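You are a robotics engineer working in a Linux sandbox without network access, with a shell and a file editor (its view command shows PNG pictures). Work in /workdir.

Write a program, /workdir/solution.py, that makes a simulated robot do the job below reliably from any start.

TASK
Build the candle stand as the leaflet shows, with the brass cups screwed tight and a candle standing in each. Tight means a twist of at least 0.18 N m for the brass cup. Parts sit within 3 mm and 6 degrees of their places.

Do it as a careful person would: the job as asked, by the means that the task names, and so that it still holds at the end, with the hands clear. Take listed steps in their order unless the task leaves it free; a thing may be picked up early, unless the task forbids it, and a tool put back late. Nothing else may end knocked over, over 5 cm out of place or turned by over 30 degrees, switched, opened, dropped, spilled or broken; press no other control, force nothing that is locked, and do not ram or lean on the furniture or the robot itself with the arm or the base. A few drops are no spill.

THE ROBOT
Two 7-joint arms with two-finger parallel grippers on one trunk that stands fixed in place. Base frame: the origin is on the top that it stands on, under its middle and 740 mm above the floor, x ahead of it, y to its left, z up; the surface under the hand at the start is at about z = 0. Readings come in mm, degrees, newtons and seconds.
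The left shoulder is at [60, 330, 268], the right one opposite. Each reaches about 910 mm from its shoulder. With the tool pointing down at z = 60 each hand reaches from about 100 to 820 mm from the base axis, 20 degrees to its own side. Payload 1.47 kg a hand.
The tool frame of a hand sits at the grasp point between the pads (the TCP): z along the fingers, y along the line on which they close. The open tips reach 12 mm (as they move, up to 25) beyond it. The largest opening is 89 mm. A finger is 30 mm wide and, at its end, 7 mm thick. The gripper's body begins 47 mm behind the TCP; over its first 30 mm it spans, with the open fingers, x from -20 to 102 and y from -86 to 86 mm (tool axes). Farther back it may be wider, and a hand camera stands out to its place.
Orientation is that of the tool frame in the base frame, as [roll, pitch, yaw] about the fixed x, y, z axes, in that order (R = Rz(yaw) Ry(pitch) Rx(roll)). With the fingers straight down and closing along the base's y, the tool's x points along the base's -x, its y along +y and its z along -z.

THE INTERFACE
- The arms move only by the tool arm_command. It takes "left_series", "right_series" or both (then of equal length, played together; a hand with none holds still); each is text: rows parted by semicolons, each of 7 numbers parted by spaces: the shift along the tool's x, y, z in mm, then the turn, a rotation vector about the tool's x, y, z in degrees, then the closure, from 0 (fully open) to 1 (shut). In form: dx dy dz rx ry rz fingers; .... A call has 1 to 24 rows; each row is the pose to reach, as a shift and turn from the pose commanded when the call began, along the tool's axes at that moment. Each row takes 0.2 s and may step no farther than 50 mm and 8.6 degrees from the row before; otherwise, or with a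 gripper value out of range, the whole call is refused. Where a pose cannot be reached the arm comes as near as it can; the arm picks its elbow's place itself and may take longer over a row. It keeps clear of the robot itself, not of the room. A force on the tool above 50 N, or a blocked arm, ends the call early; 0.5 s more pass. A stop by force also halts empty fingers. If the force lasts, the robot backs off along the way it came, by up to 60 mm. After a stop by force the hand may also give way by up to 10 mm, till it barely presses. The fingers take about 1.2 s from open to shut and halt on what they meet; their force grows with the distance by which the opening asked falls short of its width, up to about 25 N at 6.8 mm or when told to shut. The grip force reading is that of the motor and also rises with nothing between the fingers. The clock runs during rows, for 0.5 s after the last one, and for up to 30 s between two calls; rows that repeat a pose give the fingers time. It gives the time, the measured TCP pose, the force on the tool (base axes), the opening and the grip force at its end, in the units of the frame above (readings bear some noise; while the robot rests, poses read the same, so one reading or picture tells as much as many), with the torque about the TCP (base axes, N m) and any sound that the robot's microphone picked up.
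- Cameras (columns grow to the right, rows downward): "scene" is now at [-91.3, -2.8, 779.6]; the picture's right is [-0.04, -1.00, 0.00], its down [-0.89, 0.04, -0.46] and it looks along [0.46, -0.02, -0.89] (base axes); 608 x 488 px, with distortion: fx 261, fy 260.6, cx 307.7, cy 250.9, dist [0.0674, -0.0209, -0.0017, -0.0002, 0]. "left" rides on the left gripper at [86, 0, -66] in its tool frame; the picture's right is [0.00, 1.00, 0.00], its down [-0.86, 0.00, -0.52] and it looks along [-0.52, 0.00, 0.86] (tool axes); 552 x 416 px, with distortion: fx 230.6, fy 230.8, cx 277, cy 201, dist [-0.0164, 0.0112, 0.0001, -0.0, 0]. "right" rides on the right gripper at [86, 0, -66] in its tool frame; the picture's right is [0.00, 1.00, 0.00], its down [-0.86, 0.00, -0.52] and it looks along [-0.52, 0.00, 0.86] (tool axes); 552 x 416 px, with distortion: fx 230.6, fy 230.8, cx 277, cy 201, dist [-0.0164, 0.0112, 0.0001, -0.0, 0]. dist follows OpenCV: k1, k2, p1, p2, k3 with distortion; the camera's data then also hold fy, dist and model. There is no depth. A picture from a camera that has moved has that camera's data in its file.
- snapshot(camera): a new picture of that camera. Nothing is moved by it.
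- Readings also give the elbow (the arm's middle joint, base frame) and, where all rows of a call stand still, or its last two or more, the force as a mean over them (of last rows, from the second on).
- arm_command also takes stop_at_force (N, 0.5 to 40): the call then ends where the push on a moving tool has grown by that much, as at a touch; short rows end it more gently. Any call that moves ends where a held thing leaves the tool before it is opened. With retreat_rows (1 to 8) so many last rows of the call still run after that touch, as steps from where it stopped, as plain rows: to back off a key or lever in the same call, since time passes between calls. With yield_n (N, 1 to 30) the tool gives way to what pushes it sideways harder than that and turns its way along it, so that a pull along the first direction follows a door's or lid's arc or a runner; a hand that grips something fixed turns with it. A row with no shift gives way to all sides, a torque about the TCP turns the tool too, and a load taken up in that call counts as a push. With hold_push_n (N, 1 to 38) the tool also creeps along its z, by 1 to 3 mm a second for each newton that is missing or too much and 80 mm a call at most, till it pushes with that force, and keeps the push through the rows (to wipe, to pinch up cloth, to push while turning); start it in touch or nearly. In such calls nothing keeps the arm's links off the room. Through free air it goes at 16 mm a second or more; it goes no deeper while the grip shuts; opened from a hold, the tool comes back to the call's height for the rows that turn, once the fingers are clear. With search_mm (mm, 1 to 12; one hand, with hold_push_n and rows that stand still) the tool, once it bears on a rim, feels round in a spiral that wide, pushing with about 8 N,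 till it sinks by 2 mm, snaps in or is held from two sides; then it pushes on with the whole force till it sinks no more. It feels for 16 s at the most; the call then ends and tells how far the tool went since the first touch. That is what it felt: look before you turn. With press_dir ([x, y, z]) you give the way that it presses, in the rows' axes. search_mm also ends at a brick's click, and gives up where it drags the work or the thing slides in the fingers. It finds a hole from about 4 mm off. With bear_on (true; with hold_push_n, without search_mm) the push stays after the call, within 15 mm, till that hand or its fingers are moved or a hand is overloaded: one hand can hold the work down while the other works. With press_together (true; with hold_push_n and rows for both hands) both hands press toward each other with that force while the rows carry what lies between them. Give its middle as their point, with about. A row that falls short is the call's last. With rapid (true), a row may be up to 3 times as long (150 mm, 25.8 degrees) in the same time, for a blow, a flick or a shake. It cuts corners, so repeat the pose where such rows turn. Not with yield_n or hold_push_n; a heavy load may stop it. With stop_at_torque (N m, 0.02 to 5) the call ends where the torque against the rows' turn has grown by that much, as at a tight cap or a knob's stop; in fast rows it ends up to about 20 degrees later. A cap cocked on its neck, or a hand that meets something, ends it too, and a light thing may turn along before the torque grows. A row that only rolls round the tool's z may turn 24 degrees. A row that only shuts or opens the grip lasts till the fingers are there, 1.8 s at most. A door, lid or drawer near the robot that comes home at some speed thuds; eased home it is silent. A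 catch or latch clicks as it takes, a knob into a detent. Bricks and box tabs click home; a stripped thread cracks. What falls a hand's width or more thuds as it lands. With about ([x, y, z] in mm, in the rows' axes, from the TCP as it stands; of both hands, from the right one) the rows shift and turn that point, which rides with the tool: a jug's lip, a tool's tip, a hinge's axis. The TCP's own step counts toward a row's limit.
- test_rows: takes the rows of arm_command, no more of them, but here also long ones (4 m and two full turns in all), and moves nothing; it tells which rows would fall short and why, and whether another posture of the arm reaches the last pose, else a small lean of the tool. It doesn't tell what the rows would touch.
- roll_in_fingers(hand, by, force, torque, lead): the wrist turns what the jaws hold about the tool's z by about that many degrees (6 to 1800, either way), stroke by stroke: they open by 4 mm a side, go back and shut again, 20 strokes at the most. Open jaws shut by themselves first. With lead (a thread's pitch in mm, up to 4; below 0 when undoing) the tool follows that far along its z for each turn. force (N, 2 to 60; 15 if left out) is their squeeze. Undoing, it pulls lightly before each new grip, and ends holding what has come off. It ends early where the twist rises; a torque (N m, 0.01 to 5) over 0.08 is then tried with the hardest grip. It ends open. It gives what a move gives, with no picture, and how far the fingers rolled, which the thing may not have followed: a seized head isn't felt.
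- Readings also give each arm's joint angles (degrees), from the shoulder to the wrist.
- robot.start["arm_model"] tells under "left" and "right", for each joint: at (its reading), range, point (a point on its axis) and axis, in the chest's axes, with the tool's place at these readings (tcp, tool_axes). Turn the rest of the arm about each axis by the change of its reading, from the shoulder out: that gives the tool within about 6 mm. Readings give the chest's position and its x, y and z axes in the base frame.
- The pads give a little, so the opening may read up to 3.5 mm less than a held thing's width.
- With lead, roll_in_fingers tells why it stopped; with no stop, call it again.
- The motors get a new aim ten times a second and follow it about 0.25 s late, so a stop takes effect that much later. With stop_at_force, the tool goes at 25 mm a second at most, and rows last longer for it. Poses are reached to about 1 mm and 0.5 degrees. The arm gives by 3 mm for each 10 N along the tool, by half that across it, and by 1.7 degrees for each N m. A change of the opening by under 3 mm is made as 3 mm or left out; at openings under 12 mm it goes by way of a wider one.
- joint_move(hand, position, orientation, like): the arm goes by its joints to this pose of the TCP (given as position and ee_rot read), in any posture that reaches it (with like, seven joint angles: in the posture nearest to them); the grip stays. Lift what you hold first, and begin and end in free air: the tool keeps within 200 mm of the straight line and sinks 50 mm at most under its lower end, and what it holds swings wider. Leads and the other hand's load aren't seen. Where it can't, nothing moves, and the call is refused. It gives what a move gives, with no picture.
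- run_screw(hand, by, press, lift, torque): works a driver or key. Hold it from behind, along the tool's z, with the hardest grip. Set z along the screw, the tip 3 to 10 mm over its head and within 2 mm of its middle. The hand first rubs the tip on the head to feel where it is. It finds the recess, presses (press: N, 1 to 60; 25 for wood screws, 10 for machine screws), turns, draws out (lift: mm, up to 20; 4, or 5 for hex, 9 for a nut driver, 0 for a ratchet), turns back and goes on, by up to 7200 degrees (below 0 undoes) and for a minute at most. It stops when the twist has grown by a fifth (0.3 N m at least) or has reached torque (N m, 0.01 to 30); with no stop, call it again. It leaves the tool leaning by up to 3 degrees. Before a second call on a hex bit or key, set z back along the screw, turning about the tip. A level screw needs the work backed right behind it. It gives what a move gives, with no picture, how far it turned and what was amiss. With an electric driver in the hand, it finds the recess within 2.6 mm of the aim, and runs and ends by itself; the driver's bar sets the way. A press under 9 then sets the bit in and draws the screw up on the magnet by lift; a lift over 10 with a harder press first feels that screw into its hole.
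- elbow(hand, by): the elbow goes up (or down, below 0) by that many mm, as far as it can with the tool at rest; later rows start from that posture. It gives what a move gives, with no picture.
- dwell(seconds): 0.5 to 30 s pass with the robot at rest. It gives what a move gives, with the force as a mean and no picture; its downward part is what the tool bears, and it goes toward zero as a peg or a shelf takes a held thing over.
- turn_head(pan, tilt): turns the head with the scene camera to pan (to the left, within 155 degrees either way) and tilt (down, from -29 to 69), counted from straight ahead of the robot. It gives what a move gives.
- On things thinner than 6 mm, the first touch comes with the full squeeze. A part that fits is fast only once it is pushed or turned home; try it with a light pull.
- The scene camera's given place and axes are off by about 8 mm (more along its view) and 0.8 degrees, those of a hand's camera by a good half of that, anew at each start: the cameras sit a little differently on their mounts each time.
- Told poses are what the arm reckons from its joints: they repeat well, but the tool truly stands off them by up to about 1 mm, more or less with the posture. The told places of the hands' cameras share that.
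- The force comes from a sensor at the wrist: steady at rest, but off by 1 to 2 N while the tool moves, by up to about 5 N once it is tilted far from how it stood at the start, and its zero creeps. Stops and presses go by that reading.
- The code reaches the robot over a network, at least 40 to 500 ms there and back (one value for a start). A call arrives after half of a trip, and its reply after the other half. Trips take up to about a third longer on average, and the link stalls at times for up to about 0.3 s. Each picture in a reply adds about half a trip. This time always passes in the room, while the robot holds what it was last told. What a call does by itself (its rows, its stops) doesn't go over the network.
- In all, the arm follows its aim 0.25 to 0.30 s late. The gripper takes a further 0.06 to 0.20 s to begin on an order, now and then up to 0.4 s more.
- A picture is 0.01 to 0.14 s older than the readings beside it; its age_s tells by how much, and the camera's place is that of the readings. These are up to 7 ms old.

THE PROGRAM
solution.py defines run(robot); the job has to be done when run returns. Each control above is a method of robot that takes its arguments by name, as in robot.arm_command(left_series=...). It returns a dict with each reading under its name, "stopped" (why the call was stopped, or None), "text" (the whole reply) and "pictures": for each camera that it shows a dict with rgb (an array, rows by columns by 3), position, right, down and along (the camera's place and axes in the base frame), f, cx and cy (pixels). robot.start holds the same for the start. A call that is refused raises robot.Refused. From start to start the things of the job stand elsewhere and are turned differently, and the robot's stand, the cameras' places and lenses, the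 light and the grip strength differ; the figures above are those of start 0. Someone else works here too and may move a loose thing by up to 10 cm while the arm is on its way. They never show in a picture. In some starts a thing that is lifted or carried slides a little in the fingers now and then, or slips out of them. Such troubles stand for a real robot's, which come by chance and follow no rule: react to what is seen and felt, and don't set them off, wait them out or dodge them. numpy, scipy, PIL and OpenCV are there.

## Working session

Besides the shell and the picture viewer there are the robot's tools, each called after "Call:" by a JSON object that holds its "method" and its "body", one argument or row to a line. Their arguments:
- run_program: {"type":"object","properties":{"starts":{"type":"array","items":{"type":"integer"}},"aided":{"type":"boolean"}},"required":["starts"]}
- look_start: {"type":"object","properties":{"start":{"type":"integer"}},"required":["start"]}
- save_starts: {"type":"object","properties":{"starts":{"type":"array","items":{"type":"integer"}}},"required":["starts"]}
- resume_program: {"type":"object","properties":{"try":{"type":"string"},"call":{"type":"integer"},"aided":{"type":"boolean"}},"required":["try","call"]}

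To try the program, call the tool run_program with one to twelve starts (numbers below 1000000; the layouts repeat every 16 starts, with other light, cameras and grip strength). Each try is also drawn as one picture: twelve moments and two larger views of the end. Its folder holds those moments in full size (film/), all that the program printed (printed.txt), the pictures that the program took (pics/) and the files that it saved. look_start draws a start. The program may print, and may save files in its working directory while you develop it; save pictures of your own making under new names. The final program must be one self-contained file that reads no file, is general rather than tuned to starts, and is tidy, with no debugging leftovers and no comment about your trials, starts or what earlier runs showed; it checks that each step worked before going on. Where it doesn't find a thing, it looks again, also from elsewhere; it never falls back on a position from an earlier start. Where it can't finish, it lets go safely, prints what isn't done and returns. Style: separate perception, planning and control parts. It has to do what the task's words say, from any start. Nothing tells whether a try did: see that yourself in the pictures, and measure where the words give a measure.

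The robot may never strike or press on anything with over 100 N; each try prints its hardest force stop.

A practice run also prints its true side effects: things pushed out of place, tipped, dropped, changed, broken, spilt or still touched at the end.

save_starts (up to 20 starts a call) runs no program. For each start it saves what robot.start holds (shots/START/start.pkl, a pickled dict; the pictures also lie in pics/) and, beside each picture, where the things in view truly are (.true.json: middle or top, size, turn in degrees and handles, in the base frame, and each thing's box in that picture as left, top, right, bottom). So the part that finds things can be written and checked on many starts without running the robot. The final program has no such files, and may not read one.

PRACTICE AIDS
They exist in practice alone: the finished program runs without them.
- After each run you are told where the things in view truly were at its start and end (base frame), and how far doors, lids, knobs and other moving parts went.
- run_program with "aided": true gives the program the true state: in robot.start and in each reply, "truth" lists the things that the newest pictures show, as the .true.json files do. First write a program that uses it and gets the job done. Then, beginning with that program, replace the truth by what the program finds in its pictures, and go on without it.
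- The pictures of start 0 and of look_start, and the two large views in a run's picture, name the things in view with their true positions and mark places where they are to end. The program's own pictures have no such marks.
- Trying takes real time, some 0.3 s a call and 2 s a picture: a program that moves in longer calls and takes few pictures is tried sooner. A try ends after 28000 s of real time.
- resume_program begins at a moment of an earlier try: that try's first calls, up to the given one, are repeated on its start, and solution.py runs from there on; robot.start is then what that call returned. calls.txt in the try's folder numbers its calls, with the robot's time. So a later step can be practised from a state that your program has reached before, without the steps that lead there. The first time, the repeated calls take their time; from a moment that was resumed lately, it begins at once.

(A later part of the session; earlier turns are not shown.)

View /workdir/dev/v.png

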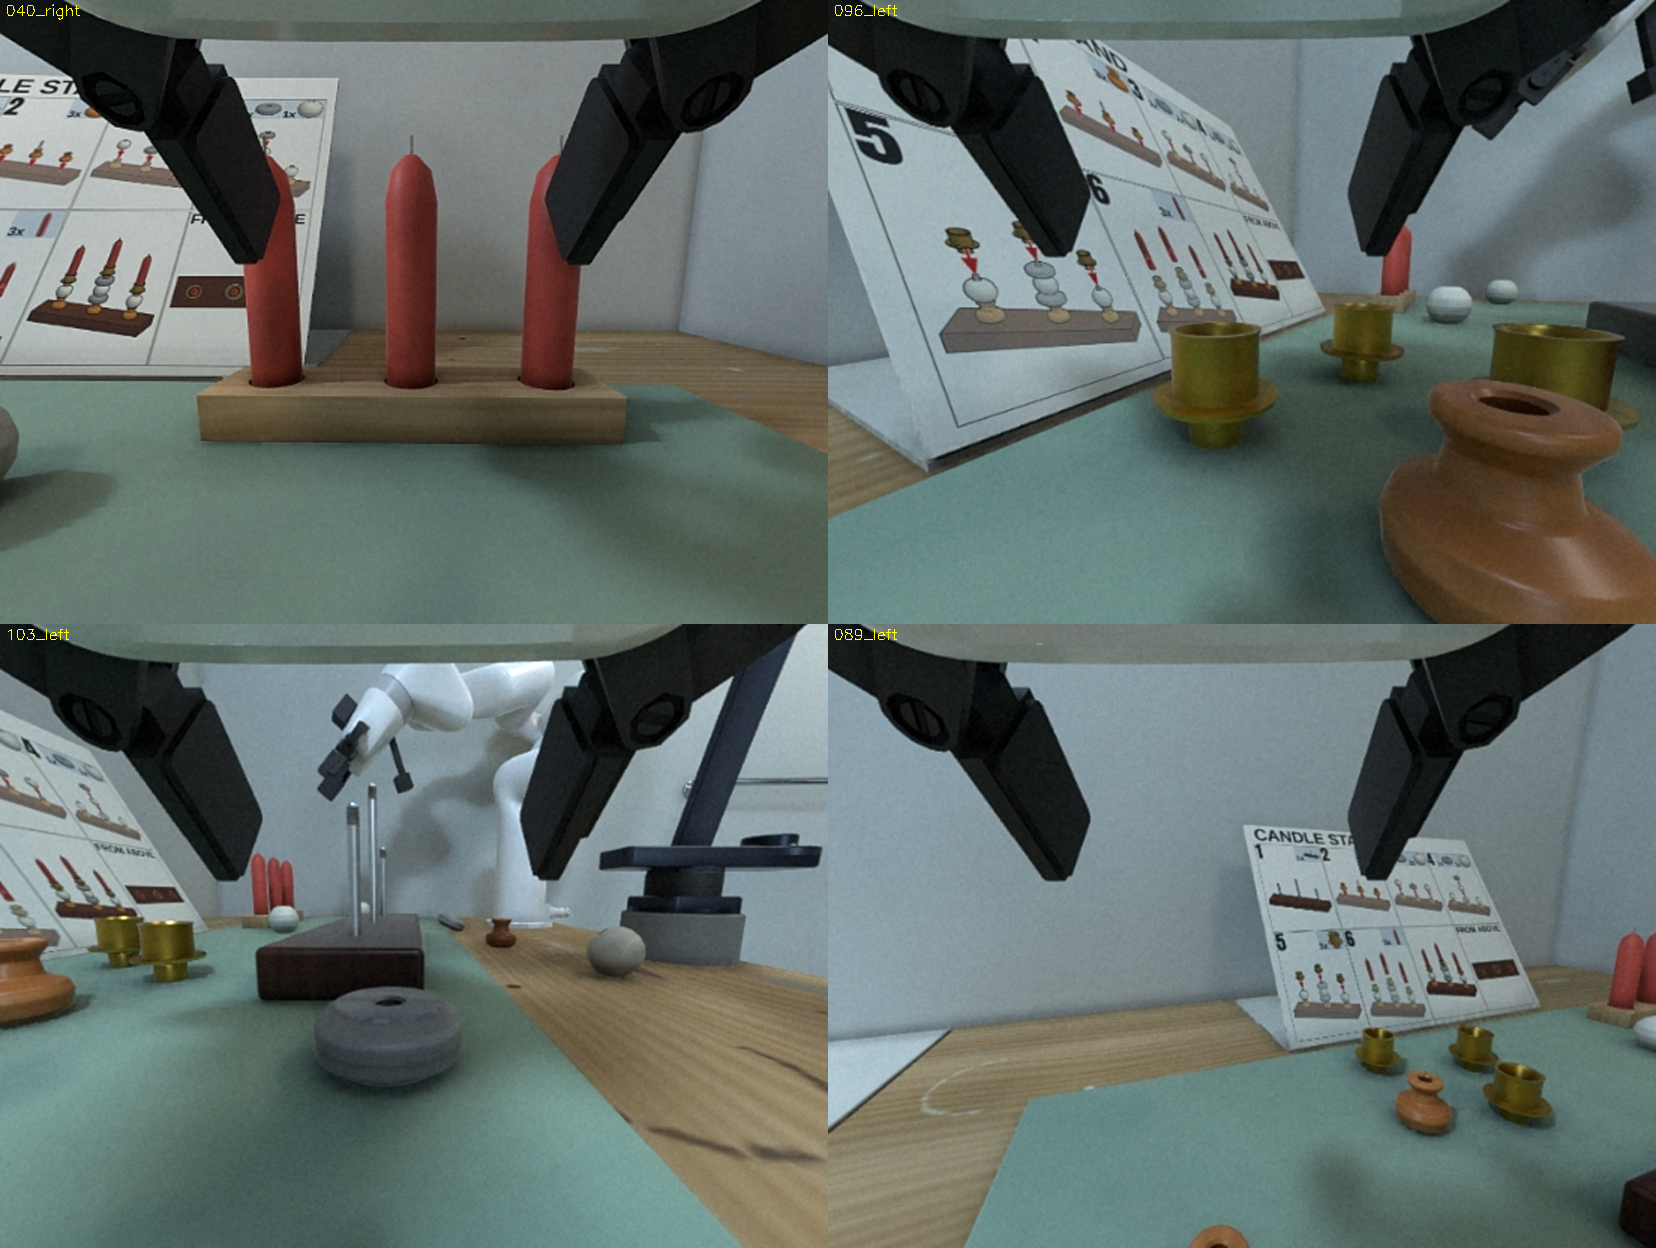

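```bash
cd /workdir; cat > dev/kin0.py <<'E'
class Kin:
    def __init__(s,m,chest):
        s.q0=np.radians(m['at']); s.lim=np.radians(m['range'])
        s.pt=np.array(m['point'],float)+chest; s.ax=np.array(m['axis'],float); s.ax/=np.linalg.norm(s.ax,axis=1)[:,None]
        s.tcp=np.array(m['tcp'],float)+chest
        u,_,vt=np.linalg.svd(np.array(m['tool_axes'],float).T); s.R0=u@vt
    def fk(s,q):
        R=np.eye(3); t=np.zeros(3); P=[];A=[]
        for i in range(7):
            P.append(R@s.pt[i]+t); A.append(R@s.ax[i])
            Ri=Rot.from_rotvec(s.ax[i]*(q[i]-s.q0[i])).as_matrix()
            t=t+R@(s.pt[i]-Ri@s.pt[i]); R=R@Ri
        return R@s.tcp+t,R@s.R0,np.array(P),np.array(A)
    def ik(s,p,R,q,it=60):
        q=np.array(q,float)
        for _ in range(it):
            pp,RR,P,A=s.fk(q)
            e=np.r_[(p-pp)/300,Rot.from_matrix(R@RR.T).as_rotvec()]
            J=np.vstack([np.cross(A,pp-P).T/300,A.T])
            J=np.vstack([J,[0,0,1,0,0,0,0]]); e=np.r_[e,-q[2]]
            dq=np.linalg.solve(J.T@J+1e-4*np.eye(7),J.T@e)
            q+=dq*min(1,0.4/np.abs(dq).max())
            if np.abs(e).max()<1e-5: break
        q[6]=(q[6]+np.pi)%(2*np.pi)-np.pi
        return q,np.abs(e).max()
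E
cat > dev/k1.py <<'E'
exec(open('dev/lib0.py').read()); exec(open('dev/kin0.py').read())
np.set_printoptions(precision=1,suppress=True,linewidth=200)
d=pickle.load(open('shots/0/start.pkl','rb'))
for h in ('right','left'):
    k=Kin(d['arm_model'][h],np.array(d['chest position']))
    p,R,P,A=k.fk(np.zeros(7)); print(h,p,R.round(2),P,A.round(2),sep='\n')
    for s in range(1,16):
        e=pickle.load(open(f'shots/{s}/start.pkl','rb'))
        p,R,P,A=k.fk(np.radians(e[h+'_joint angles'])); print(s,np.array(e[h+'_joint angles']),p-e[h+'_position'],P[3]-e[h+'_elbow'],e['chest position'])
# room
import cv2
def ray(c,u,v):
    K=np.array([[c['f'],0,c['cx']],[0,c['fy'],c['cy']],[0,0,1]])
    x,y=cv2.undistortPoints(np.array([[[u,v]]],float),K,c['dist'])[0,0]
    return c['right']*x+c['down']*y+c['along']
c=d['pictures']['scene']
for u,v in ((444,143),(535,364),(148,155),(75,386),(238,191),(350,188),(413,188),(436,274)):
    r=ray(c,u,v); print(u,v,c['position']-r*c['position'][2]/r[2])
E
python3 dev/k1.py
```

```text
right
[ -41.1 -330.  1150.2]
[[-1. -0.  0.]
 [ 0. -1. -0.]
 [ 0. -0.  1.]]
[[  59.7 -329.9  267.9]
 [  59.7 -329.9  267.9]
 [  59.7 -329.9  560.9]
 [ 112.3 -329.9  560.9]
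 [  34.8 -329.9  903.4]
 [  34.8 -329.9  903.4]
 [ -41.1 -329.9 1000.4]]
[[ 0.  0.  1.]
 [ 0.  1.  0.]
 [ 0. -0.  1.]
 [ 0.  1. -0.]
 [ 0.  0.  1.]
 [ 0.  1.  0.]
 [ 0. -0.  1.]]
1 [  37.3  -11.8    1.5  114.5    0.3   77.3 -141.3] [-0.7  0.3 -0.1] [ 0.1  0.2 -0.6] [0.0, -0.0, 268.0]
2 [  59.9  -35.   -22.9  122.6  -13.    90.  -139.3] [-0.1 -0.4  0.2] [-1.2 -0.2 -0.2] [0.1, -0.1, 268.1]
3 [  61.8  -21.9  -22.8  119.2   -8.4   81.2 -138.2] [-0.2 -0.2 -0.3] [-0.8 -0.4 -0.1] [0.1, -0.1, 267.9]
4 [  78.7  -44.6  -46.7  115.4  -31.1   97.5 -142.9] [-0.5 -0.2 -0.3] [-0.2  0.  -0.1] [-0.0, 0.0, 267.7]
5 [  83.3  -16.6  -50.3  116.9  -13.3   74.3 -142.2] [-0.3  0.1 -0.1] [-0.2  0.2  0.3] [0.0, 0.0, 268.0]
6 [  28.7   -5.4    0.9  115.5    0.1   69.8 -150.4] [-0.  -0.3  0.5] [-0.9 -0.2 -0.5] [0.0, 0.2, 268.0]
7 [  32.5   10.6    9.4   90.6   -1.8   79.  -138. ] [-0.5 -0.1 -0.1] [-0.6 -0.2 -0.6] [-0.0, -0.0, 267.9]
8 [  64.1  -29.3  -25.3  120.7  -12.1   86.3 -137.4] [-0.3  0.1 -0.1] [-0.4  0.8 -0.4] [0.0, -0.1, 268.1]
9 [  53.8   -9.7  -24.7  118.8   -4.3   70.1 -149.1] [-0.8  0.3 -0.6] [ 0.1  0.3 -0.1] [-0.1, 0.0, 267.9]
10 [  42.7  -13.1   -4.1  114.    -1.    79.1 -141.1] [ 0.  -0.5 -0.5] [-0.3 -0.2  0.1] [0.1, -0.1, 268.0]
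11 [  65.8  -23.8  -38.1  125.4  -15.1   74.2 -145.8] [-0.6 -0.5 -0.1] [-0.6  0.4 -0.2] [0.1, -0.1, 268.0]
12 [  28.7   -5.2    0.9  116.2    0.1   69.  -150.4] [-0.3 -0.5 -0.4] [-0.1  0.1 -0.4] [-0.1, 0.1, 268.1]
13 [  60.5  -29.1  -23.6  125.8  -11.3   81.4 -138.6] [-0.2 -0.2  0.1] [-0.4  0.2  0.3] [-0.1, -0.0, 267.9]
14 [  45.7  -15.5   -7.7  114.9   -2.1   80.5 -141.5] [-0.4  0.2 -0.2] [0.2 0.1 0.2] [-0.1, 0.1, 268.1]
15 [  61.5  -24.1  -23.1  121.3   -9.3   81.2 -138.3] [-0.2  0.1 -0.5] [-0.1  0.   0.1] [0.0, -0.1, 268.0]
left
[ -41.4  330.1 1150.2]
[[-1.  0. -0.]
 [-0. -1. -0.]
 [-0. -0.  1.]]
[[  59.7  330.1  267.9]
 [  59.7  330.1  267.9]
 [  59.7  330.1  560.9]
 [ 112.2  330.   560.9]
 [  34.6  330.   903.4]
 [  34.6  330.   903.4]
 [ -41.5  330.1 1000.4]]
[[ 0.  0. -1.]
 [ 0.  1.  0.]
 [ 0. -0. -1.]
 [ 0.  1.  0.]
 [ 0.  0. -1.]
 [-0.  1.  0.]
 [ 0.  0. -1.]]
1 [  77.2  -47.5  -48.1  115.6  -33.7   98.9 -145.7] [-0.1  0.2  0.2] [-0.7  0.4 -0.4] [0.0, -0.0, 268.0]
2 [  44.7  -15.7   -7.1  115.    -1.9   80.5 -141.7] [0.1 0.3 0.2] [-0.4  0.3  0.2] [0.1, -0.1, 268.1]
3 [  40.2  -10.8  -12.9  119.    -2.5   71.6 -151.7] [-0.2 -0.  -0.1] [-0.4  0.   0.5] [0.1, -0.1, 267.9]
4 [  26.8   -1.5    5.6  110.8    0.2   70.6 -147.6] [ 0.2 -0.1  0.4] [-0.   0.3  0.2] [-0.0, 0.0, 267.7]
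5 [  38.2  -18.6  -15.6  128.3   -5.3   69.8 -154.8] [ 0.1 -0.   0.1] [-0.2  0.1 -0.4] [0.0, 0.0, 268.0]
6 [  65.5  -26.9  -50.5  126.6  -21.4   72.5 -155. ] [-0.4  0.3 -0.3] [-0.1  0.2 -0.7] [0.0, 0.2, 268.0]
7 [-46.5 -15.8  23.1 127.3   6.7  67.5 153.3] [-0.6  0.5 -0.3] [-0.3 -0.3 -0.1] [-0.0, -0.0, 267.9]
8 [  37.3  -15.3   -0.5  120.5   -0.1   74.8 -143.2] [-0.5  0.2 -0.4] [-0.4  0.6 -0.7] [0.0, -0.1, 268.1]
9 [  69.   -20.7  -47.8  114.9  -15.5   79.7 -154. ] [ 0.   0.2 -0.1] [-0.4 -0.1 -0.6] [-0.1, 0.0, 267.9]
10 [  75.1  -44.5  -42.   124.9  -28.    91.1 -138.1] [0.1 0.4 0. ] [-0.  -0.3  0.2] [0.1, -0.1, 268.0]
11 [  45.9  -15.5   -7.9  117.3   -2.1   77.9 -141.3] [ 0.3 -0.3  0.7] [-0.9  0.4  0. ] [0.1, -0.1, 268.0]
12 [-33.  -26.1  18.  122.2   7.9  82.9 162.3] [-0.3 -0.3 -0.5] [-0.1  0.8 -0.1] [-0.1, 0.1, 268.1]
13 [  61.1  -23.3  -22.6  120.1   -8.8   81.8 -138.5] [-0.8 -0.2 -0.2] [-0.2  0.3  0.2] [-0.1, -0.0, 267.9]
14 [  84.4  -41.7  -44.9  116.1  -28.3   95.3 -135.1] [0.2 0.3 0.4] [-1.   0.1 -0.4] [-0.1, 0.1, 268.1]
15 [  63.   -26.6  -44.9  113.1  -18.5   86.7 -157.5] [-0.2  0.2 -0.5] [ 0.1 -0.  -0.3] [0.0, -0.1, 268.0]
444 143 [ 799.9 -607.3    0. ]
535 364 [ -48.7 -609.     0. ]
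148 155 [777.9 605.6   0. ]
75 386 [-51.3 591.7   0. ]
238 191 [583.6 234.3   0. ]
350 188 [ 581.8 -192.5    0. ]
413 188 [ 569.4 -429.9    0. ]
436 274 [ 216.5 -423.3    0. ]
```

```bash
cd /workdir; cat > dev/ba0.py <<'E'
import numpy as np, cv2, json, glob, sys, itertools, time
from scipy.spatial.transform import Rotation as Rot
from scipy.optimize import least_squares
np.set_printoptions(precision=2,suppress=True,linewidth=200)
def load(f):
    j=json.load(open(f[:-4]+'.json')); j['rgb']=cv2.imread(f)[:,:,::-1].copy()
    for k in ('position','right','down','along','dist'): j[k]=np.array(j[k],float)
    return j
def camR(c):
    u,_,vt=np.linalg.svd(np.stack([c['right'],c['down'],c['along']],1)); return u@vt
def K(c): return np.array([[c['f'],0,c['cx']],[0,c['fy'],c['cy']],[0,0,1]])
def norm(c,uv): return cv2.undistortPoints(np.asarray(uv,float).reshape(-1,1,2),K(c),c['dist']).reshape(-1,2)
def feats(c,up=2):
    g=cv2.cvtColor(c['rgb'],cv2.COLOR_RGB2GRAY)
    g=cv2.resize(g,None,fx=up,fy=up,interpolation=cv2.INTER_CUBIC)
    g=np.clip(g*(120./np.median(g)),0,255).astype(np.uint8)
    m=np.full(g.shape,255,np.uint8); m[365*up:]=0
    cv2.fillPoly(m,[np.array([[140,215],[215,215],[215,416],[0,416],[0,345]])*up,np.array([[412,215],[337,215],[337,416],[552,416],[552,345]])*up],0)
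    k,d=cv2.SIFT_create(1500,contrastThreshold=0.02,enable_precise_upscale=True).detectAndCompute(g,m)
    uv=(np.array([p.pt for p in k])+0.5)/up-0.5
    return np.c_[norm(c,uv),np.ones(len(uv))],d
def matches(cs):
    F=[feats(c) for c in cs]; M=[]
    bf=cv2.BFMatcher()
    for i,j in itertools.combinations(range(len(cs)),2):
        m=[(a.queryIdx,a.trainIdx) for a,b in bf.knnMatch(F[i][1],F[j][1],k=2) if a.distance<0.7*b.distance]
        if len(m)>8:
            m=np.array(m); M.append((i,j,F[i][0][m[:,0]],F[j][0][m[:,1]]))
    return M
def ba(cs,M,sp=0.3,sr=0.05,verbose=True):
    Rs=[camR(c) for c in cs]; n=len(cs)
    def poses(x):
        dR=Rot.from_rotvec(np.radians(x[3:6])).as_matrix()
        e=x[6:].reshape(n,6)
        return [(c['position']+R@x[:3]+e[k,:3],Rot.from_rotvec(np.radians(e[k,3:])).as_matrix()@R@dR) for k,(c,R) in enumerate(zip(cs,Rs))]
    def epi(x):
        P=poses(x); out=[]
        for i,j,a,b in M:
            t=P[j][0]-P[i][0]; A=a@P[i][1].T; B=b@P[j][1].T
            nA=np.cross(t,A); nB=np.cross(t,B)
            out.append(230*(nA*B).sum(1)/np.sqrt(((nA@P[j][1])[:,:2]**2).sum(1)+((nB@P[i][1])[:,:2]**2).sum(1)))
        return np.concatenate(out)
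    x=np.zeros(6+6*n)
    for sc in (3,1,0.4):
        def res(x):
            r=epi(x)/sc; r=np.sign(r)*np.sqrt(np.log1p(r*r))*sc/0.5
            e=x[6:].reshape(n,6)
            return np.r_[r,x[:3]/5,x[3:6]/1,(e[:,:3]/sp).ravel(),(e[:,3:]/sr).ravel()]
        s=least_squares(res,x,method='lm',max_nfev=15*len(x)); x=s.x
    r=epi(x)
    if verbose:
        print('he',x[:6],'sd',np.sqrt(np.diag(np.linalg.inv(s.jac.T@s.jac)))[:6],'med',np.median(abs(r)),len(r)); print(x[6:].reshape(n,6))
    return x,poses(x)
if __name__=='__main__':
    for h,ids in (('right',(2,4,7,9,11,14,16,18,20,23,25,27)),('left',(58,61,63,65,68,70,72,75,77,79,82,84))):
        cs=[load(f'runs/003_start0/pics/{i:03d}_{h}.png') for i in ids]
        t=time.time(); M=matches(cs); print(time.time()-t,[(i,j,len(a)) for i,j,a,b in M][:20])
        ba(cs,M); print(time.time()-t)
E
python3 dev/ba0.py
```

```text
1.7222316265106201 [(0, 1, 50), (0, 2, 114), (0, 3, 97), (0, 4, 61), (0, 5, 131), (0, 6, 144), (0, 7, 90), (0, 8, 115), (0, 9, 94), (0, 10, 119), (0, 11, 111), (1, 2, 103), (1, 3, 81), (1, 4, 70), (1, 5, 67), (1, 6, 50), (1, 7, 106), (1, 8, 86), (1, 9, 64), (1, 10, 61)]
he [-1.2   5.18  1.51  0.13  0.41 -0.33] sd [0.3  0.42 0.51 0.05 0.06 0.07] med 0.6607678905024855 5225
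[[ 0.14  0.05 -0.12 -0.02  0.05 -0.01]
 [-0.03 -0.01 -0.12 -0.02 -0.04 -0.01]
 [-0.28 -0.11 -0.21 -0.01 -0.07  0.06]
 [-0.13 -0.06 -0.08 -0.01 -0.03 -0.02]
 [-0.09 -0.23  0.09  0.03 -0.   -0.01]
 [ 0.04  0.23  0.42 -0.01  0.   -0.  ]
 [ 0.17  0.01 -0.09  0.02 -0.   -0.01]
 [ 0.23 -0.01  0.08 -0.05  0.05 -0.03]
 [-0.05  0.11  0.05  0.04  0.01 -0.01]
 [-0.26 -0.17 -0.12  0.02  0.01  0.07]
 [-0.09  0.   -0.02  0.03  0.03  0.  ]
 [ 0.36  0.2   0.13 -0.03  0.02 -0.01]]
33.00215435028076
1.776855230331421 [(0, 1, 61), (0, 2, 95), (0, 3, 61), (0, 4, 70), (0, 5, 59), (0, 6, 88), (0, 7, 93), (0, 8, 72), (0, 9, 89), (0, 10, 47), (0, 11, 81), (1, 2, 114), (1, 3, 42), (1, 4, 49), (1, 5, 68), (1, 6, 56), (1, 7, 49), (1, 8, 53), (1, 9, 58), (1, 10, 12)]
he [-7.01  0.85 -2.28 -0.2   0.2   0.05] sd [0.32 0.38 0.52 0.05 0.06 0.07] med 0.5179762581614235 4237
[[ 0.12  0.16  0.    0.    0.01 -0.02]
 [-0.07  0.43 -0.21 -0.04 -0.04 -0.04]
 [ 0.12  0.08  0.29  0.    0.08 -0.02]
 [ 0.08 -0.06  0.09  0.   -0.03 -0.01]
 [-0.23  0.11 -0.04  0.   -0.03  0.03]
 [-0.25 -0.37  0.02 -0.03 -0.02  0.03]
 [-0.06 -0.08 -0.06  0.02  0.06  0.02]
 [ 0.06 -0.3  -0.34  0.02  0.02 -0.02]
 [ 0.14  0.04  0.4  -0.01 -0.01  0.02]
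 [-0.17  0.07 -0.16  0.02 -0.02 -0.01]
 [ 0.18 -0.22  0.03  0.   -0.01  0.01]
 [ 0.08  0.13 -0.04  0.02  0.01 -0.  ]]
27.425156116485596
```

```bash
cd /workdir; cat > dev/ov0.py <<'E'
import sys; sys.path.insert(0,'dev')
from ba0 import *
HE={'right':np.array([-1.2,5.18,1.51,0.13,0.41,-0.33]),'left':np.array([-7.01,0.85,-2.28,-0.2,0.2,0.05])}
def cam(run,n,HE=HE):
    f=glob.glob(f'runs/{run}_*/pics/{n:03d}_*.png')[0]; c=load(f); h=f.split('_')[-1][:-4]
    R=camR(c); x=HE[h]; c['p']=c['position']+R@x[:3]; c['R']=R@Rot.from_rotvec(np.radians(x[3:])).as_matrix(); return c
def proj(c,P):
    X=(np.asarray(P,float).reshape(-1,3)-c['p'])@c['R']
    return cv2.projectPoints(X,np.zeros(3),np.zeros(3),K(c),c['dist'])[0].reshape(-1,2)
def rect(c,centre,half=(30,25),s=14,gain=1.5):
    """resample on the vertical plane through centre that faces the camera"""
    d=np.array(centre,float)-c['p']; d[2]=0; d/=np.linalg.norm(d); r=np.array([d[1],-d[0],0])
    a=np.arange(-half[0]*s,half[0]*s)/s; b=np.arange(half[1]*s,-half[1]*s,-1)/s
    A,B=np.meshgrid(a,b); P=np.array(centre)+A[...,None]*r+B[...,None]*np.array([0,0,1.])
    uv=proj(c,P).reshape(A.shape+(2,)).astype(np.float32)
    im=cv2.remap(c['rgb'],uv[...,0],uv[...,1],cv2.INTER_CUBIC)[:,:,::-1]
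    im=np.clip(im*gain,0,255).astype(np.uint8).copy()
    for k in range(-half[0]//5*5,half[0],5):
        x=int((k+half[0])*s); im[::4,x if x>=0 else 0]=(255,255,255); cv2.putText(im,str(k),(x+2,12),0,0.4,(0,255,255))
    for z in range(int(centre[2]-half[1])//5*5+5,int(centre[2]+half[1]),5):
        y=int((centre[2]+half[1]-z)*s); im[y,::4]=(255,255,255); cv2.putText(im,str(z),(2,y-2),0,0.4,(0,255,255))
    return im
if __name__=='__main__':
    a=rect(cam('003',96),(513,184,27)); b=rect(cam('003',103),(279,242,19)); 
    c=rect(cam('003',96),(441,206,26)); d=rect(cam('003',40),(508,-259,105))
    cv2.imwrite('dev/v.png',np.vstack([np.hstack([a,b]),np.hstack([c,d])]))
E
python3 dev/ov0.py
```

```text
(no output)
```

View /workdir/dev/v.png

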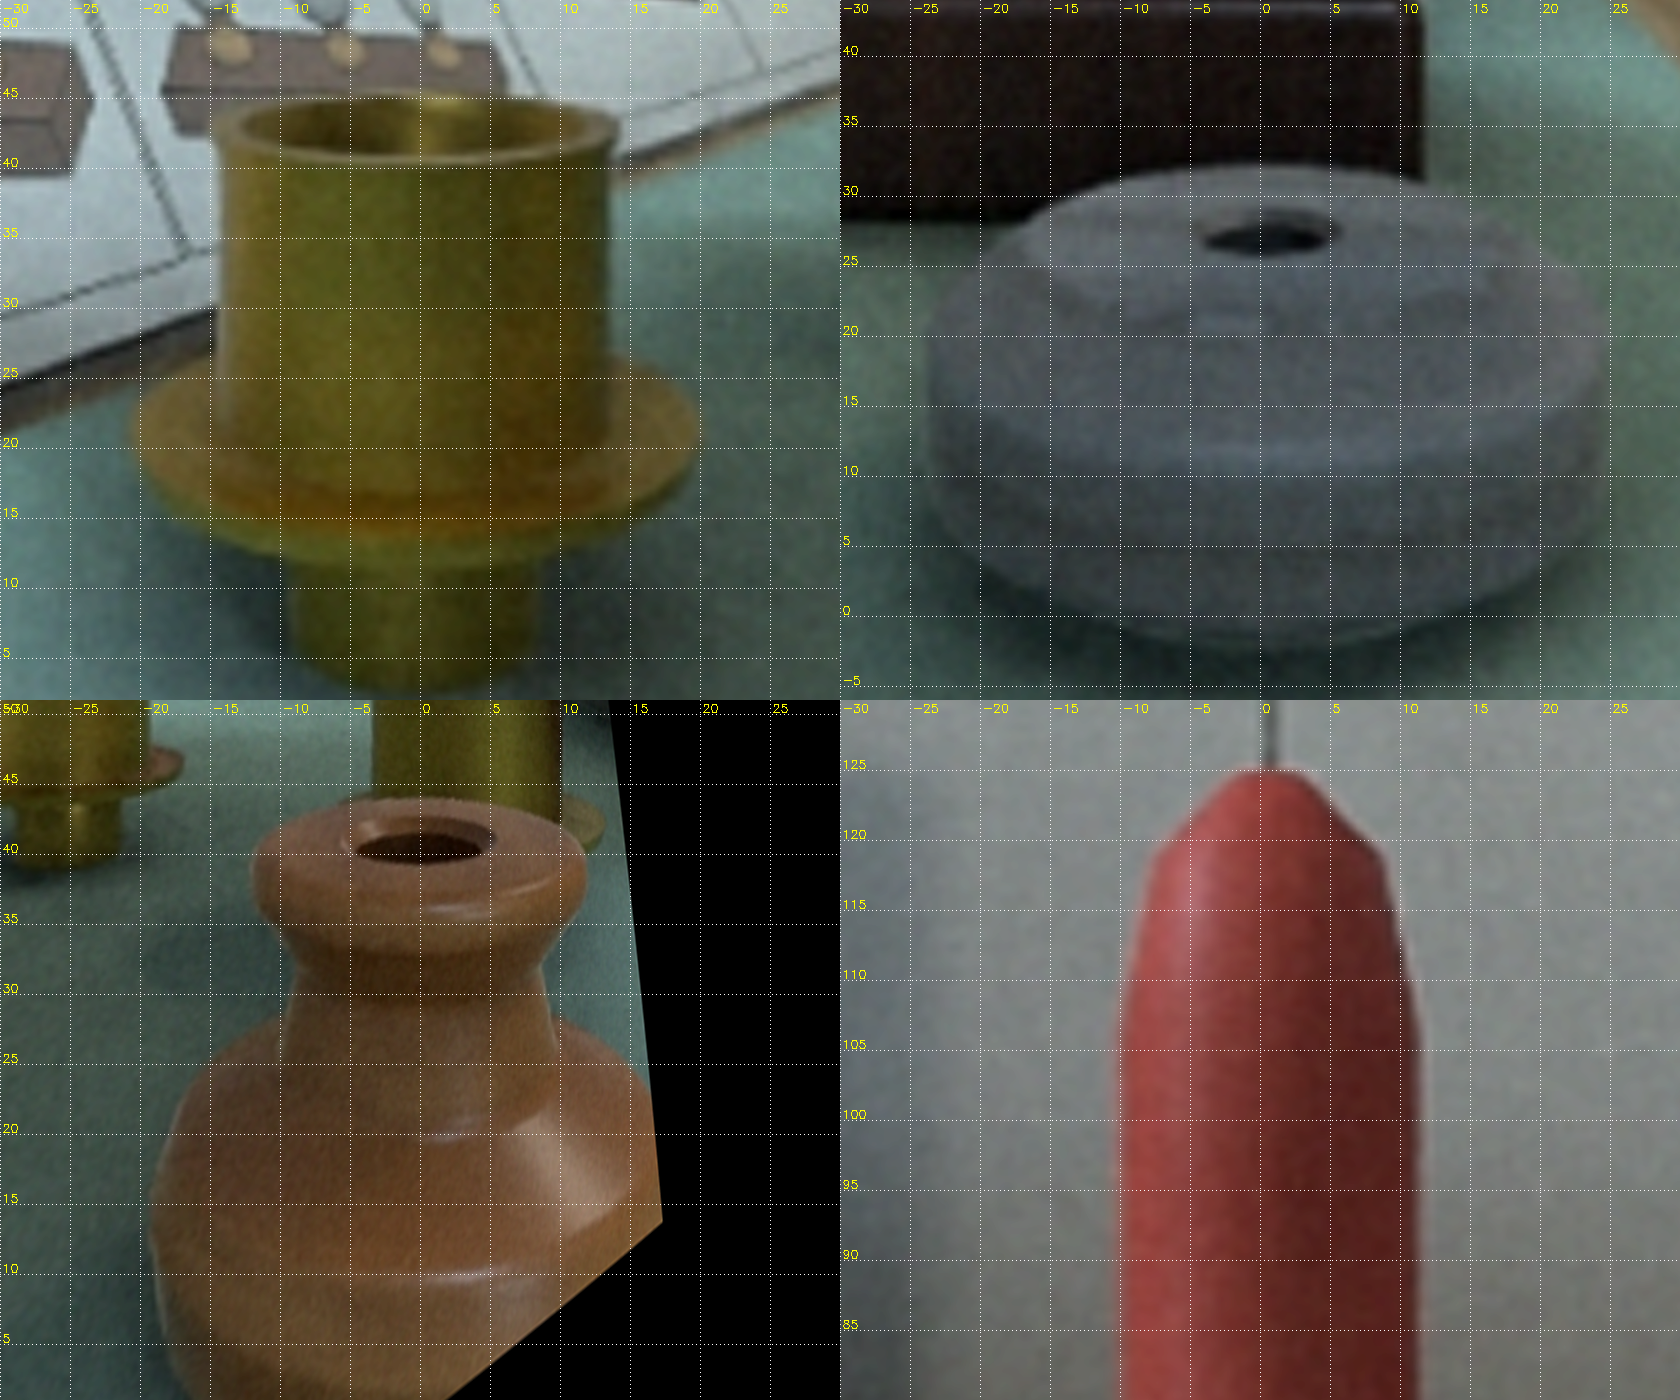

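```bash
cd /workdir; cat > dev/ov1.py <<'E'
import sys; sys.path.insert(0,'dev')
from ov0 import *
c=cam('003',103); c2=cam('003',105)
cv2.imwrite('dev/v.png',np.hstack([rect(c,(307.7,133,80),half=(50,90),s=6),rect(c2,(307.7,133,80),half=(50,90),s=6),rect(c2,(306,33,100),half=(30,90),s=6)]))
import pickle
d=pickle.load(open('shots/2/start.pkl','rb'))
im=d['pictures']['right']['rgb']; cv2.imwrite('dev/v2.png',cv2.resize(im[40:140,240:470,::-1],None,fx=6,fy=6,interpolation=cv2.INTER_CUBIC))
c=d['pictures']['right']; R=camR(c)
for u,v,z in ((293,103,116),(383,108,156),(450,103,116),(258,65,37),(258,121,37),(443,121,37),(458,65,37)):
    r=R@np.r_[norm(c,[(u,v)])[0],1]; print(c['position']+r*(z-c['position'][2])/r[2])
E
python3 dev/ov1.py
```

```text
[ 300.7  -169.75  116.  ]
[300.14 -70.38 156.  ]
[300.53  31.71 116.  ]
[ 259.41 -218.23   37.  ]
[ 339.8  -221.68   37.  ]
[339.64  86.38  37.  ]
[259.53  78.53  37.  ]
```

View /workdir/dev/v.png

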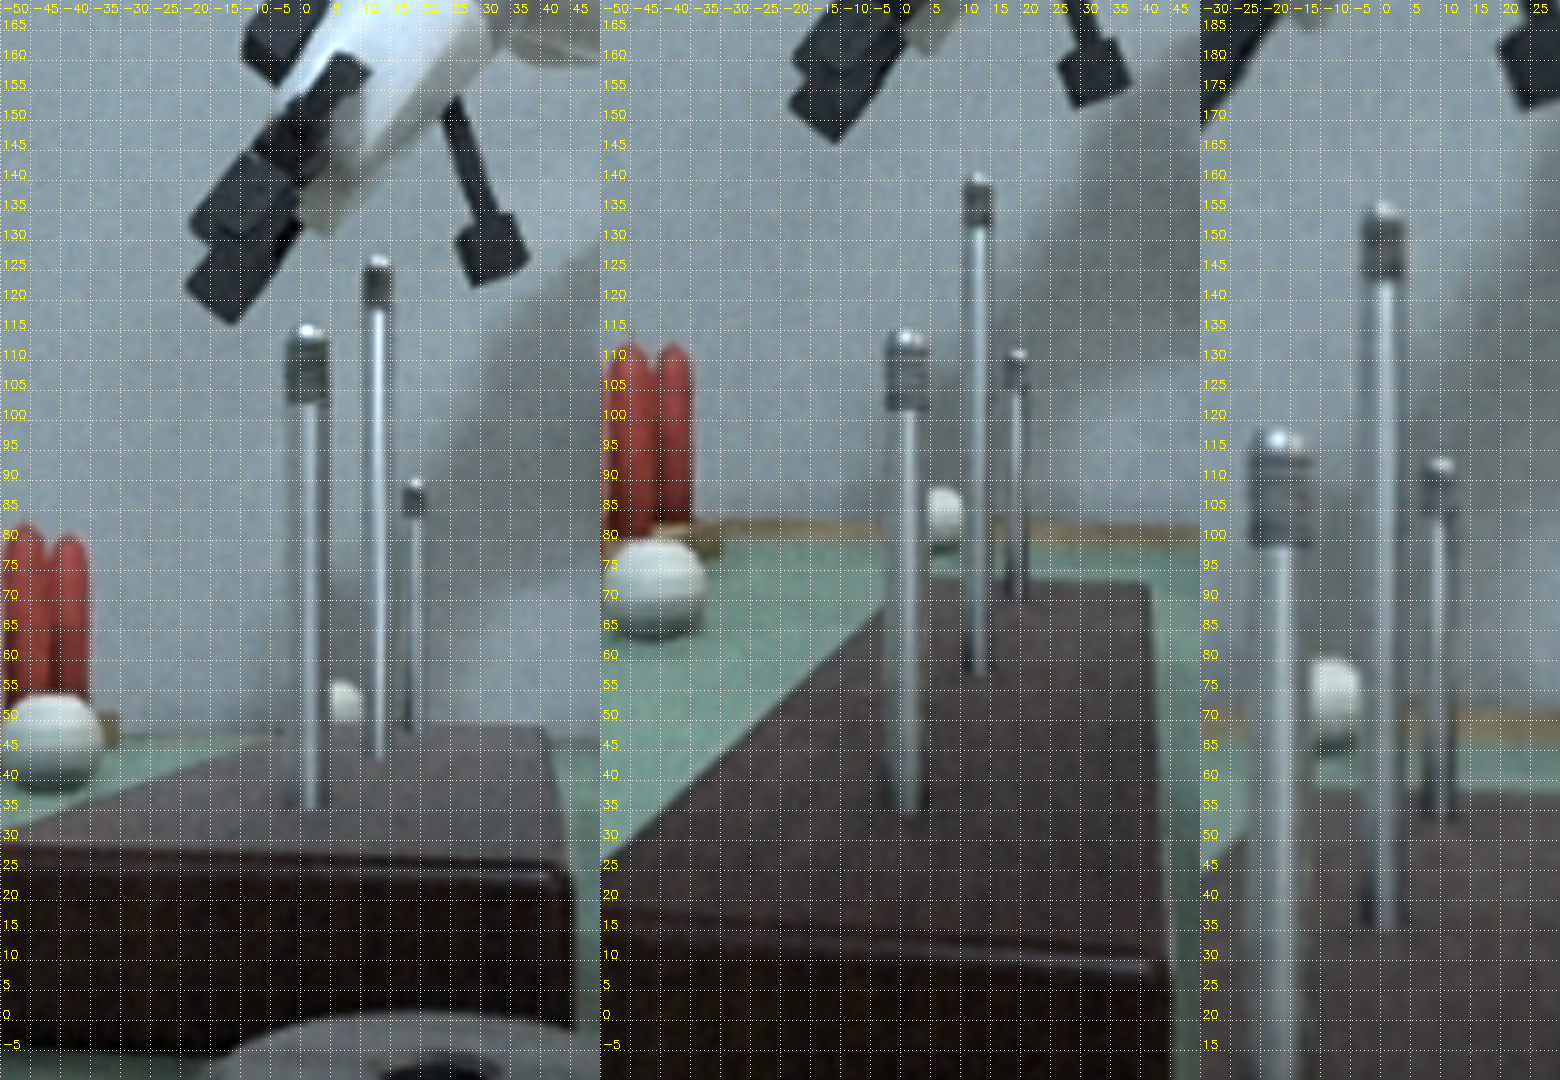

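```bash
cd /workdir; cat > dev/lib1.py <<'E'
import numpy as np, time, pickle
from scipy.spatial.transform import Rotation as Rot
np.set_printoptions(precision=1,suppress=True,linewidth=200)
def rpy(a): return Rot.from_euler('xyz',a,degrees=True).as_matrix()
def Rz(a): return Rot.from_euler('z',a,degrees=True).as_matrix()
def Ry(a): return Rot.from_euler('y',a,degrees=True).as_matrix()
def Rx(a): return Rot.from_euler('x',a,degrees=True).as_matrix()
DOWN=np.diag([-1.,1,-1])
def W(w): return float(np.clip(1-w/88.7,0,1))
E
cat dev/kin0.py >> dev/lib1.py; cat >> dev/lib1.py <<'E'
class Bot:
    def __init__(s,robot):
        s.r=robot; s.last=robot.start; s.grip={'left':0.,'right':0.}
        s.c={h:s.pose(h) for h in ('left','right')}
        s.k={h:Kin(robot.start['arm_model'][h],np.array(robot.start['chest position'])) for h in ('left','right')}
    def pose(s,h): return np.array(s.last[h+'_position'],float),rpy(s.last[h+'_ee_rot'])
    def rows(s,h,p,R,g=None,step=45.,astep=8.):
        p0,R0=s.c[h]
        d=R0.T@(np.array(p,float)-p0); rv=Rot.from_matrix(R0.T@R).as_rotvec(degrees=True)
        n=int(max(1,np.ceil(np.linalg.norm(d)/step),np.ceil(np.linalg.norm(rv)/astep)))
        g=s.grip[h] if g is None else g
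        return [list(d*k/n)+list(rv*k/n)+[g] for k in range(1,n+1)]
    def txt(s,rows): return '; '.join(' '.join(f'{v:.3f}' for v in r) for r in rows)
    def cmd(s,h,rows,**kw):
        s.last=s.r.arm_command(**{h+'_series':s.txt(rows)},**kw); s.grip[h]=rows[-1][6]
        p0,R0=s.c[h]; r=np.array(rows[-1])
        s.c[h]=(p0+R0@r[:3],R0@Rot.from_rotvec(r[3:6],degrees=True).as_matrix())
        if s.last['stopped'] or 'hold_push_n' in kw or 'yield_n' in kw: s.c[h]=s.pose(h)
        return s.last
    def move(s,h,p,R=None,g=None,step=45.,astep=8.,**kw):
        R=s.c[h][1] if R is None else R
        for _ in range(6):
            rows=s.rows(h,p,R,g,step,astep)
            s.cmd(h,rows[:24],**kw)
            if len(rows)<=24 or s.last['stopped']: break
        return s.last
    def rel(s,h,d,**kw): return s.move(h,s.c[h][0]+d,**kw)
    def hand(s,h,w): return s.cmd(h,[[0]*6+[W(w)]])
    def jm(s,h,p,R):
        sg=1 if h=='right' else -1
        az=np.arctan2(p[1]+330*sg,p[0]-60)
        q,e=s.k[h].ik(np.array(p,float),R,[sg*az,0,0,2,0,1.2,0])
        s.last=s.r.joint_move(hand=h,position=[float(v) for v in p],orientation=[float(v) for v in Rot.from_matrix(R).as_euler('xyz',degrees=True)],like=[float(v) for v in np.degrees(q)])
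        s.c[h]=(np.array(p,float),R); print('like',np.degrees(q)); s.show(h,'jm')
    def extra(s):
        return [l for l in s.last['text'].split('\n') if not l.startswith(('left_','right_','clock','chest','head','left joints','right joints'))]
    def show(s,h,tag=''):
        l=s.last; p,R=s.pose(h)
        print(tag,'t',l['clock'],'p',p,'e',p-s.c[h][0],Rot.from_matrix(R@s.c[h][1].T).as_rotvec(degrees=True),'F',l[h+'_ft_force'],'T',l[h+'_torque'],'w',l[h+'_width'],l[h+'_gripper_force'],'q',np.round(l[h+'_joint angles']).astype(int),*s.extra())
    def snap(s,c):
        r=s.r.snapshot(camera=c); s.truth=r.get('truth'); return r['pictures'][c]
    def tr(s,c,near):
        s.snap(c)
        for t in s.truth:
            if np.hypot(t['centre'][0]-near[0],t['centre'][1]-near[1])<60 or t['name'].endswith('base'): print('   TRUE',t['name'],t['centre'],t['yaw'],t['tilt'],{k:v for k,v in t.items() if k not in ('name','centre','yaw','tilt','size','foot_top_z','box')})
E
cat > dev/t3.py <<'E'
def run(robot):
    b=Bot(robot)
    rod=np.array([307.7,133,116])
    def pick(h,xy,z,yaw,w):
        b.jm(h,[*xy,230],Rz(yaw)@DOWN); b.snap(h)
        b.move(h,[*xy,z+65],g=W(w)); b.show(h,'pre'); b.snap(h)
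        b.move(h,[*xy,z],step=25); b.show(h,'down'); b.snap(h)
        b.hand(h,0); b.show(h,'grip'); b.snap(h)
        b.move(h,[*xy,230]); b.show(h,'up'); b.snap(h)
    def place(h,below,yaw,offs,depth,w):
        R=Rz(yaw)@DOWN
        b.jm(h,[rod[0],rod[1],230],R); b.snap(h)
        for o in offs:
            b.move(h,rod+[o[0],o[1],below+6],R); b.show(h,f'above {o}')
            b.rel(h,[0,0,-16],stop_at_force=4,step=3); b.show(h,'  try')
            if not b.last['stopped']: break
            b.rel(h,[0,0,8])
        b.snap(h)
        b.move(h,[*b.c[h][0][:2],rod[2]+below-depth],stop_at_force=5,step=6); b.show(h,'in'); b.snap(h)
        b.hand(h,w); b.show(h,'open'); b.move(h,[rod[0],rod[1],230]); b.tr(h,rod)
    b.jm('right',[330,-260,280],Rz(120)@DOWN)
    pick('left',(441,206),36,-90,60)
    place('left',27,-90,[(5,0),(4,0),(3,0),(2,0),(1,0),(0,0)],70,60)
    b.jm('left',[330,330,280],Rz(-120)@DOWN)
    pick('right',(445,-123),39,90,60)
    place('right',30,90,[(0,5),(0,4),(0,3),(0,2),(0,1),(0,0)],48,60)
    b.jm('right',[330,-260,280],Rz(120)@DOWN)
    h='left'
    pick(h,(423,137),51,-90,50)
    b.jm(h,[rod[0],rod[1],230],Rz(-90)@DOWN)
    b.move(h,rod+[0,0,42+6]); b.show(h,'above'); b.snap(h)
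    b.rel(h,[0,0,-20],stop_at_force=4,step=3); b.show(h,'touch'); b.tr(h,rod)
    b.last=robot.roll_in_fingers(hand=h,by=1800,lead=1.25,torque=0.3); b.show(h,'roll'); b.tr(h,rod)
    b.last=robot.roll_in_fingers(hand=h,by=1800,lead=1.25,torque=0.3); b.show(h,'roll'); b.tr(h,rod)
E
cat dev/lib1.py dev/t3.py > solution.py
```

```text
(no output)
```

Call:
{"method": "run_program", "body": {
  "starts": [0],
  "aided": true
}}

```text
start 0: the program ran to its end; ended at 195 s after 90 calls; force stops 0; side effects: none; picture: runs/004_start0/film.png
truly, at the start (base frame, mm): candle stand base middle [306.0, 33.0, 83.0], turned -91.0 degrees; pine knob middle [441.0, 206.0, 26.0], turned 90.0 degrees; white ball middle [445.0, -123.0, 27.0], turned -44.0 degrees; pine knob middle [375.0, 378.0, 26.0], turned -29.0 degrees; grey disc middle [204.0, -231.0, 16.0], turned -90.0 degrees; white ball middle [375.0, -365.0, 27.0], turned 177.0 degrees; grey disc middle [279.0, 242.0, 19.0], turned 176.0 degrees; pine knob middle [163.0, -64.0, 17.0], turned 148.0 degrees; white ball middle [112.0, 86.0, 19.0], turned -120.0 degrees; red candle middle [509.0, -199.0, 68.0], turned -91.0 degrees; red candle middle [508.0, -259.0, 68.0], turned -91.0 degrees; red candle middle [508.0, -319.0, 68.0], turned -91.0 degrees; brass cup middle [423.0, 137.0, 27.0], turned 108.0 degrees; brass cup middle [485.0, 97.0, 27.0], turned 8.0 degrees; brass cup middle [513.0, 184.0, 27.0], turned -174.0 degrees; candle stand work board middle [391.0, 33.0, 15.0], turned -91.0 degrees
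truly, at the end (base frame, mm): candle stand base middle [306.0, 34.0, 83.0], turned -91.0 degrees; pine knob middle [308.0, 134.0, 54.0], turned 95.0 degrees; white ball middle [308.0, 134.0, 89.0], turned -49.0 degrees; pine knob middle [375.0, 378.0, 26.0], turned -29.0 degrees; grey disc middle [204.0, -231.0, 16.0], turned -90.0 degrees; white ball middle [375.0, -365.0, 27.0], turned 177.0 degrees; grey disc middle [279.0, 242.0, 19.0], turned 176.0 degrees; pine knob middle [163.0, -64.0, 17.0], turned 148.0 degrees; white ball middle [112.0, 86.0, 19.0], turned -120.0 degrees; red candle middle [509.0, -199.0, 68.0], turned -91.0 degrees; red candle middle [508.0, -259.0, 68.0], turned -91.0 degrees; red candle middle [508.0, -319.0, 68.0], turned -91.0 degrees; brass cup middle [307.0, 134.0, 125.0], turned 143.0 degrees; brass cup middle [485.0, 97.0, 27.0], turned 8.0 degrees; brass cup middle [513.0, 184.0, 27.0], turned -174.0 degrees; candle stand work board middle [391.0, 33.0, 15.0], turned -91.0 degrees
8. ]
jm t 80.7 p [423.1 136.3 230.7] e [ 0.1 -0.7  0.7] [-0.1 -0.1 -0.2] F [0.3, -0.5, -0.1] T [0.08, 0.04, 0.01] w 59.7 0.1 q [ 26 -11   2 128   0  62 118]
pre t 82.3 p [422.5 137.2 115.9] e [-0.5  0.2 -0.1] [ 0.1  0.1 -0.1] F [0.7, -0.4, 0.0] T [0.05, 0.11, 0.01] w 49.6 0.0 q [ 25  -1   3 139   0  43 118]
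down t 83.7 p [422.9 137.1  51.2] e [-0.1  0.1  0.2] [ 0.   0.1 -0.1] F [0.4, -0.4, 0.1] T [0.06, 0.05, 0.0] w 49.6 0.1 q [ 25   8   3 141  -1  31 119]
grip t 85.4 p [422.8 137.1  50.8] e [-0.2  0.1 -0.2] [ 0.   0.  -0.1] F [0.2, -0.4, 0.3] T [0.07, 0.04, 0.01] w 28.1 24.9 q [ 25   8   3 141  -1  31 119]
up t 87.2 p [422.6 137.4 229.5] e [-0.4  0.4 -0.5] [ 0.   0.  -0.1] F [0.3, -0.6, -0.7] T [0.1, 0.02, 0.01] w 28.1 25.1 q [ 24 -11   4 129   1  62 117]
like [ 38.5 -30.5  -0.  144.8   0.   65.7 128.5]
jm t 88.8 p [307.3 133.  230.2] e [-0.4  0.   0.2] [ 0.   0.  -0.1] F [0.6, -0.4, -1.1] T [0.06, 0.07, 0.0] w 28.1 25.2 q [ 36 -31   2 145   1  66 127]
above t 89.8 p [307.7 133.3 163.7] e [ 0.   0.3 -0.3] [ 0.1 -0.  -0.1] F [0.6, -0.4, -1.0] T [0.06, 0.08, 0.01] w 28.1 25.0 q [ 35 -26   3 153   2  53 127]
touch t 91.5 p [308.  132.7 157.9] e [0. 0. 0.] [0. 0. 0.] F [0.2, -0.2, 0.2] T [-0.04, 0.06, 0.01] w 28.1 24.7 q [ 35 -25   3 153   2  52 127] stopped in row 4 (left hand): the force on the tool changed by as much as was asked; the commanded pose now lies on the row's line, as far along as the tool got
   TRUE candle stand base [306.0, 33.0, 83.0] -91.0 0 {}
   TRUE pine knob [307.0, 134.0, 54.0] 95.0 0 {}
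   TRUE white ball [307.0, 134.0, 89.0] -49.0 0 {}
   TRUE brass cup [308.0, 133.0, 134.0] 107.0 1 {}
roll t 158.3 p [306.2 133.7 155.9] e [-1.8  1.  -2. ] [ 0.1 -0.2 49.5] F [0.5, -0.5, 0.2] T [0.07, 0.07, 0.01] w 42.9 0.1 q [  60  -27  -22  154  -12   52 -172] fingers rolled: 1210.0 strokes: 7
   TRUE candle stand base [306.0, 33.0, 83.0] -91.0 0 {}
   TRUE pine knob [307.0, 134.0, 54.0] 95.0 0 {}
   TRUE white ball [307.0, 134.0, 89.0] -49.0 0 {}
   TRUE brass cup [307.0, 133.0, 126.0] -19.0 0 {}
roll t 194.9 p [305.9 133.3 154.5] e [-2.1  0.6 -3.4] [  0.1  -0.3 128.3] F [0.5, -0.9, -0.2] T [0.12, 0.06, 0.01] w 43.2 0.1 q [ 65 -28 -26 153 -15  53 -91] fingers rolled: 170.0 strokes: 4 stopped: the twist at the wrist rose to the torque asked for
   TRUE candle stand base [306.0, 34.0, 83.0] -91.0 0 {}
   TRUE pine knob [308.0, 134.0, 54.0] 95.0 0 {}
   TRUE white ball [308.0, 134.0, 89.0] -49.0 0 {}
   TRUE brass cup [307.0, 134.0, 125.0] 143.0 0 {}
```

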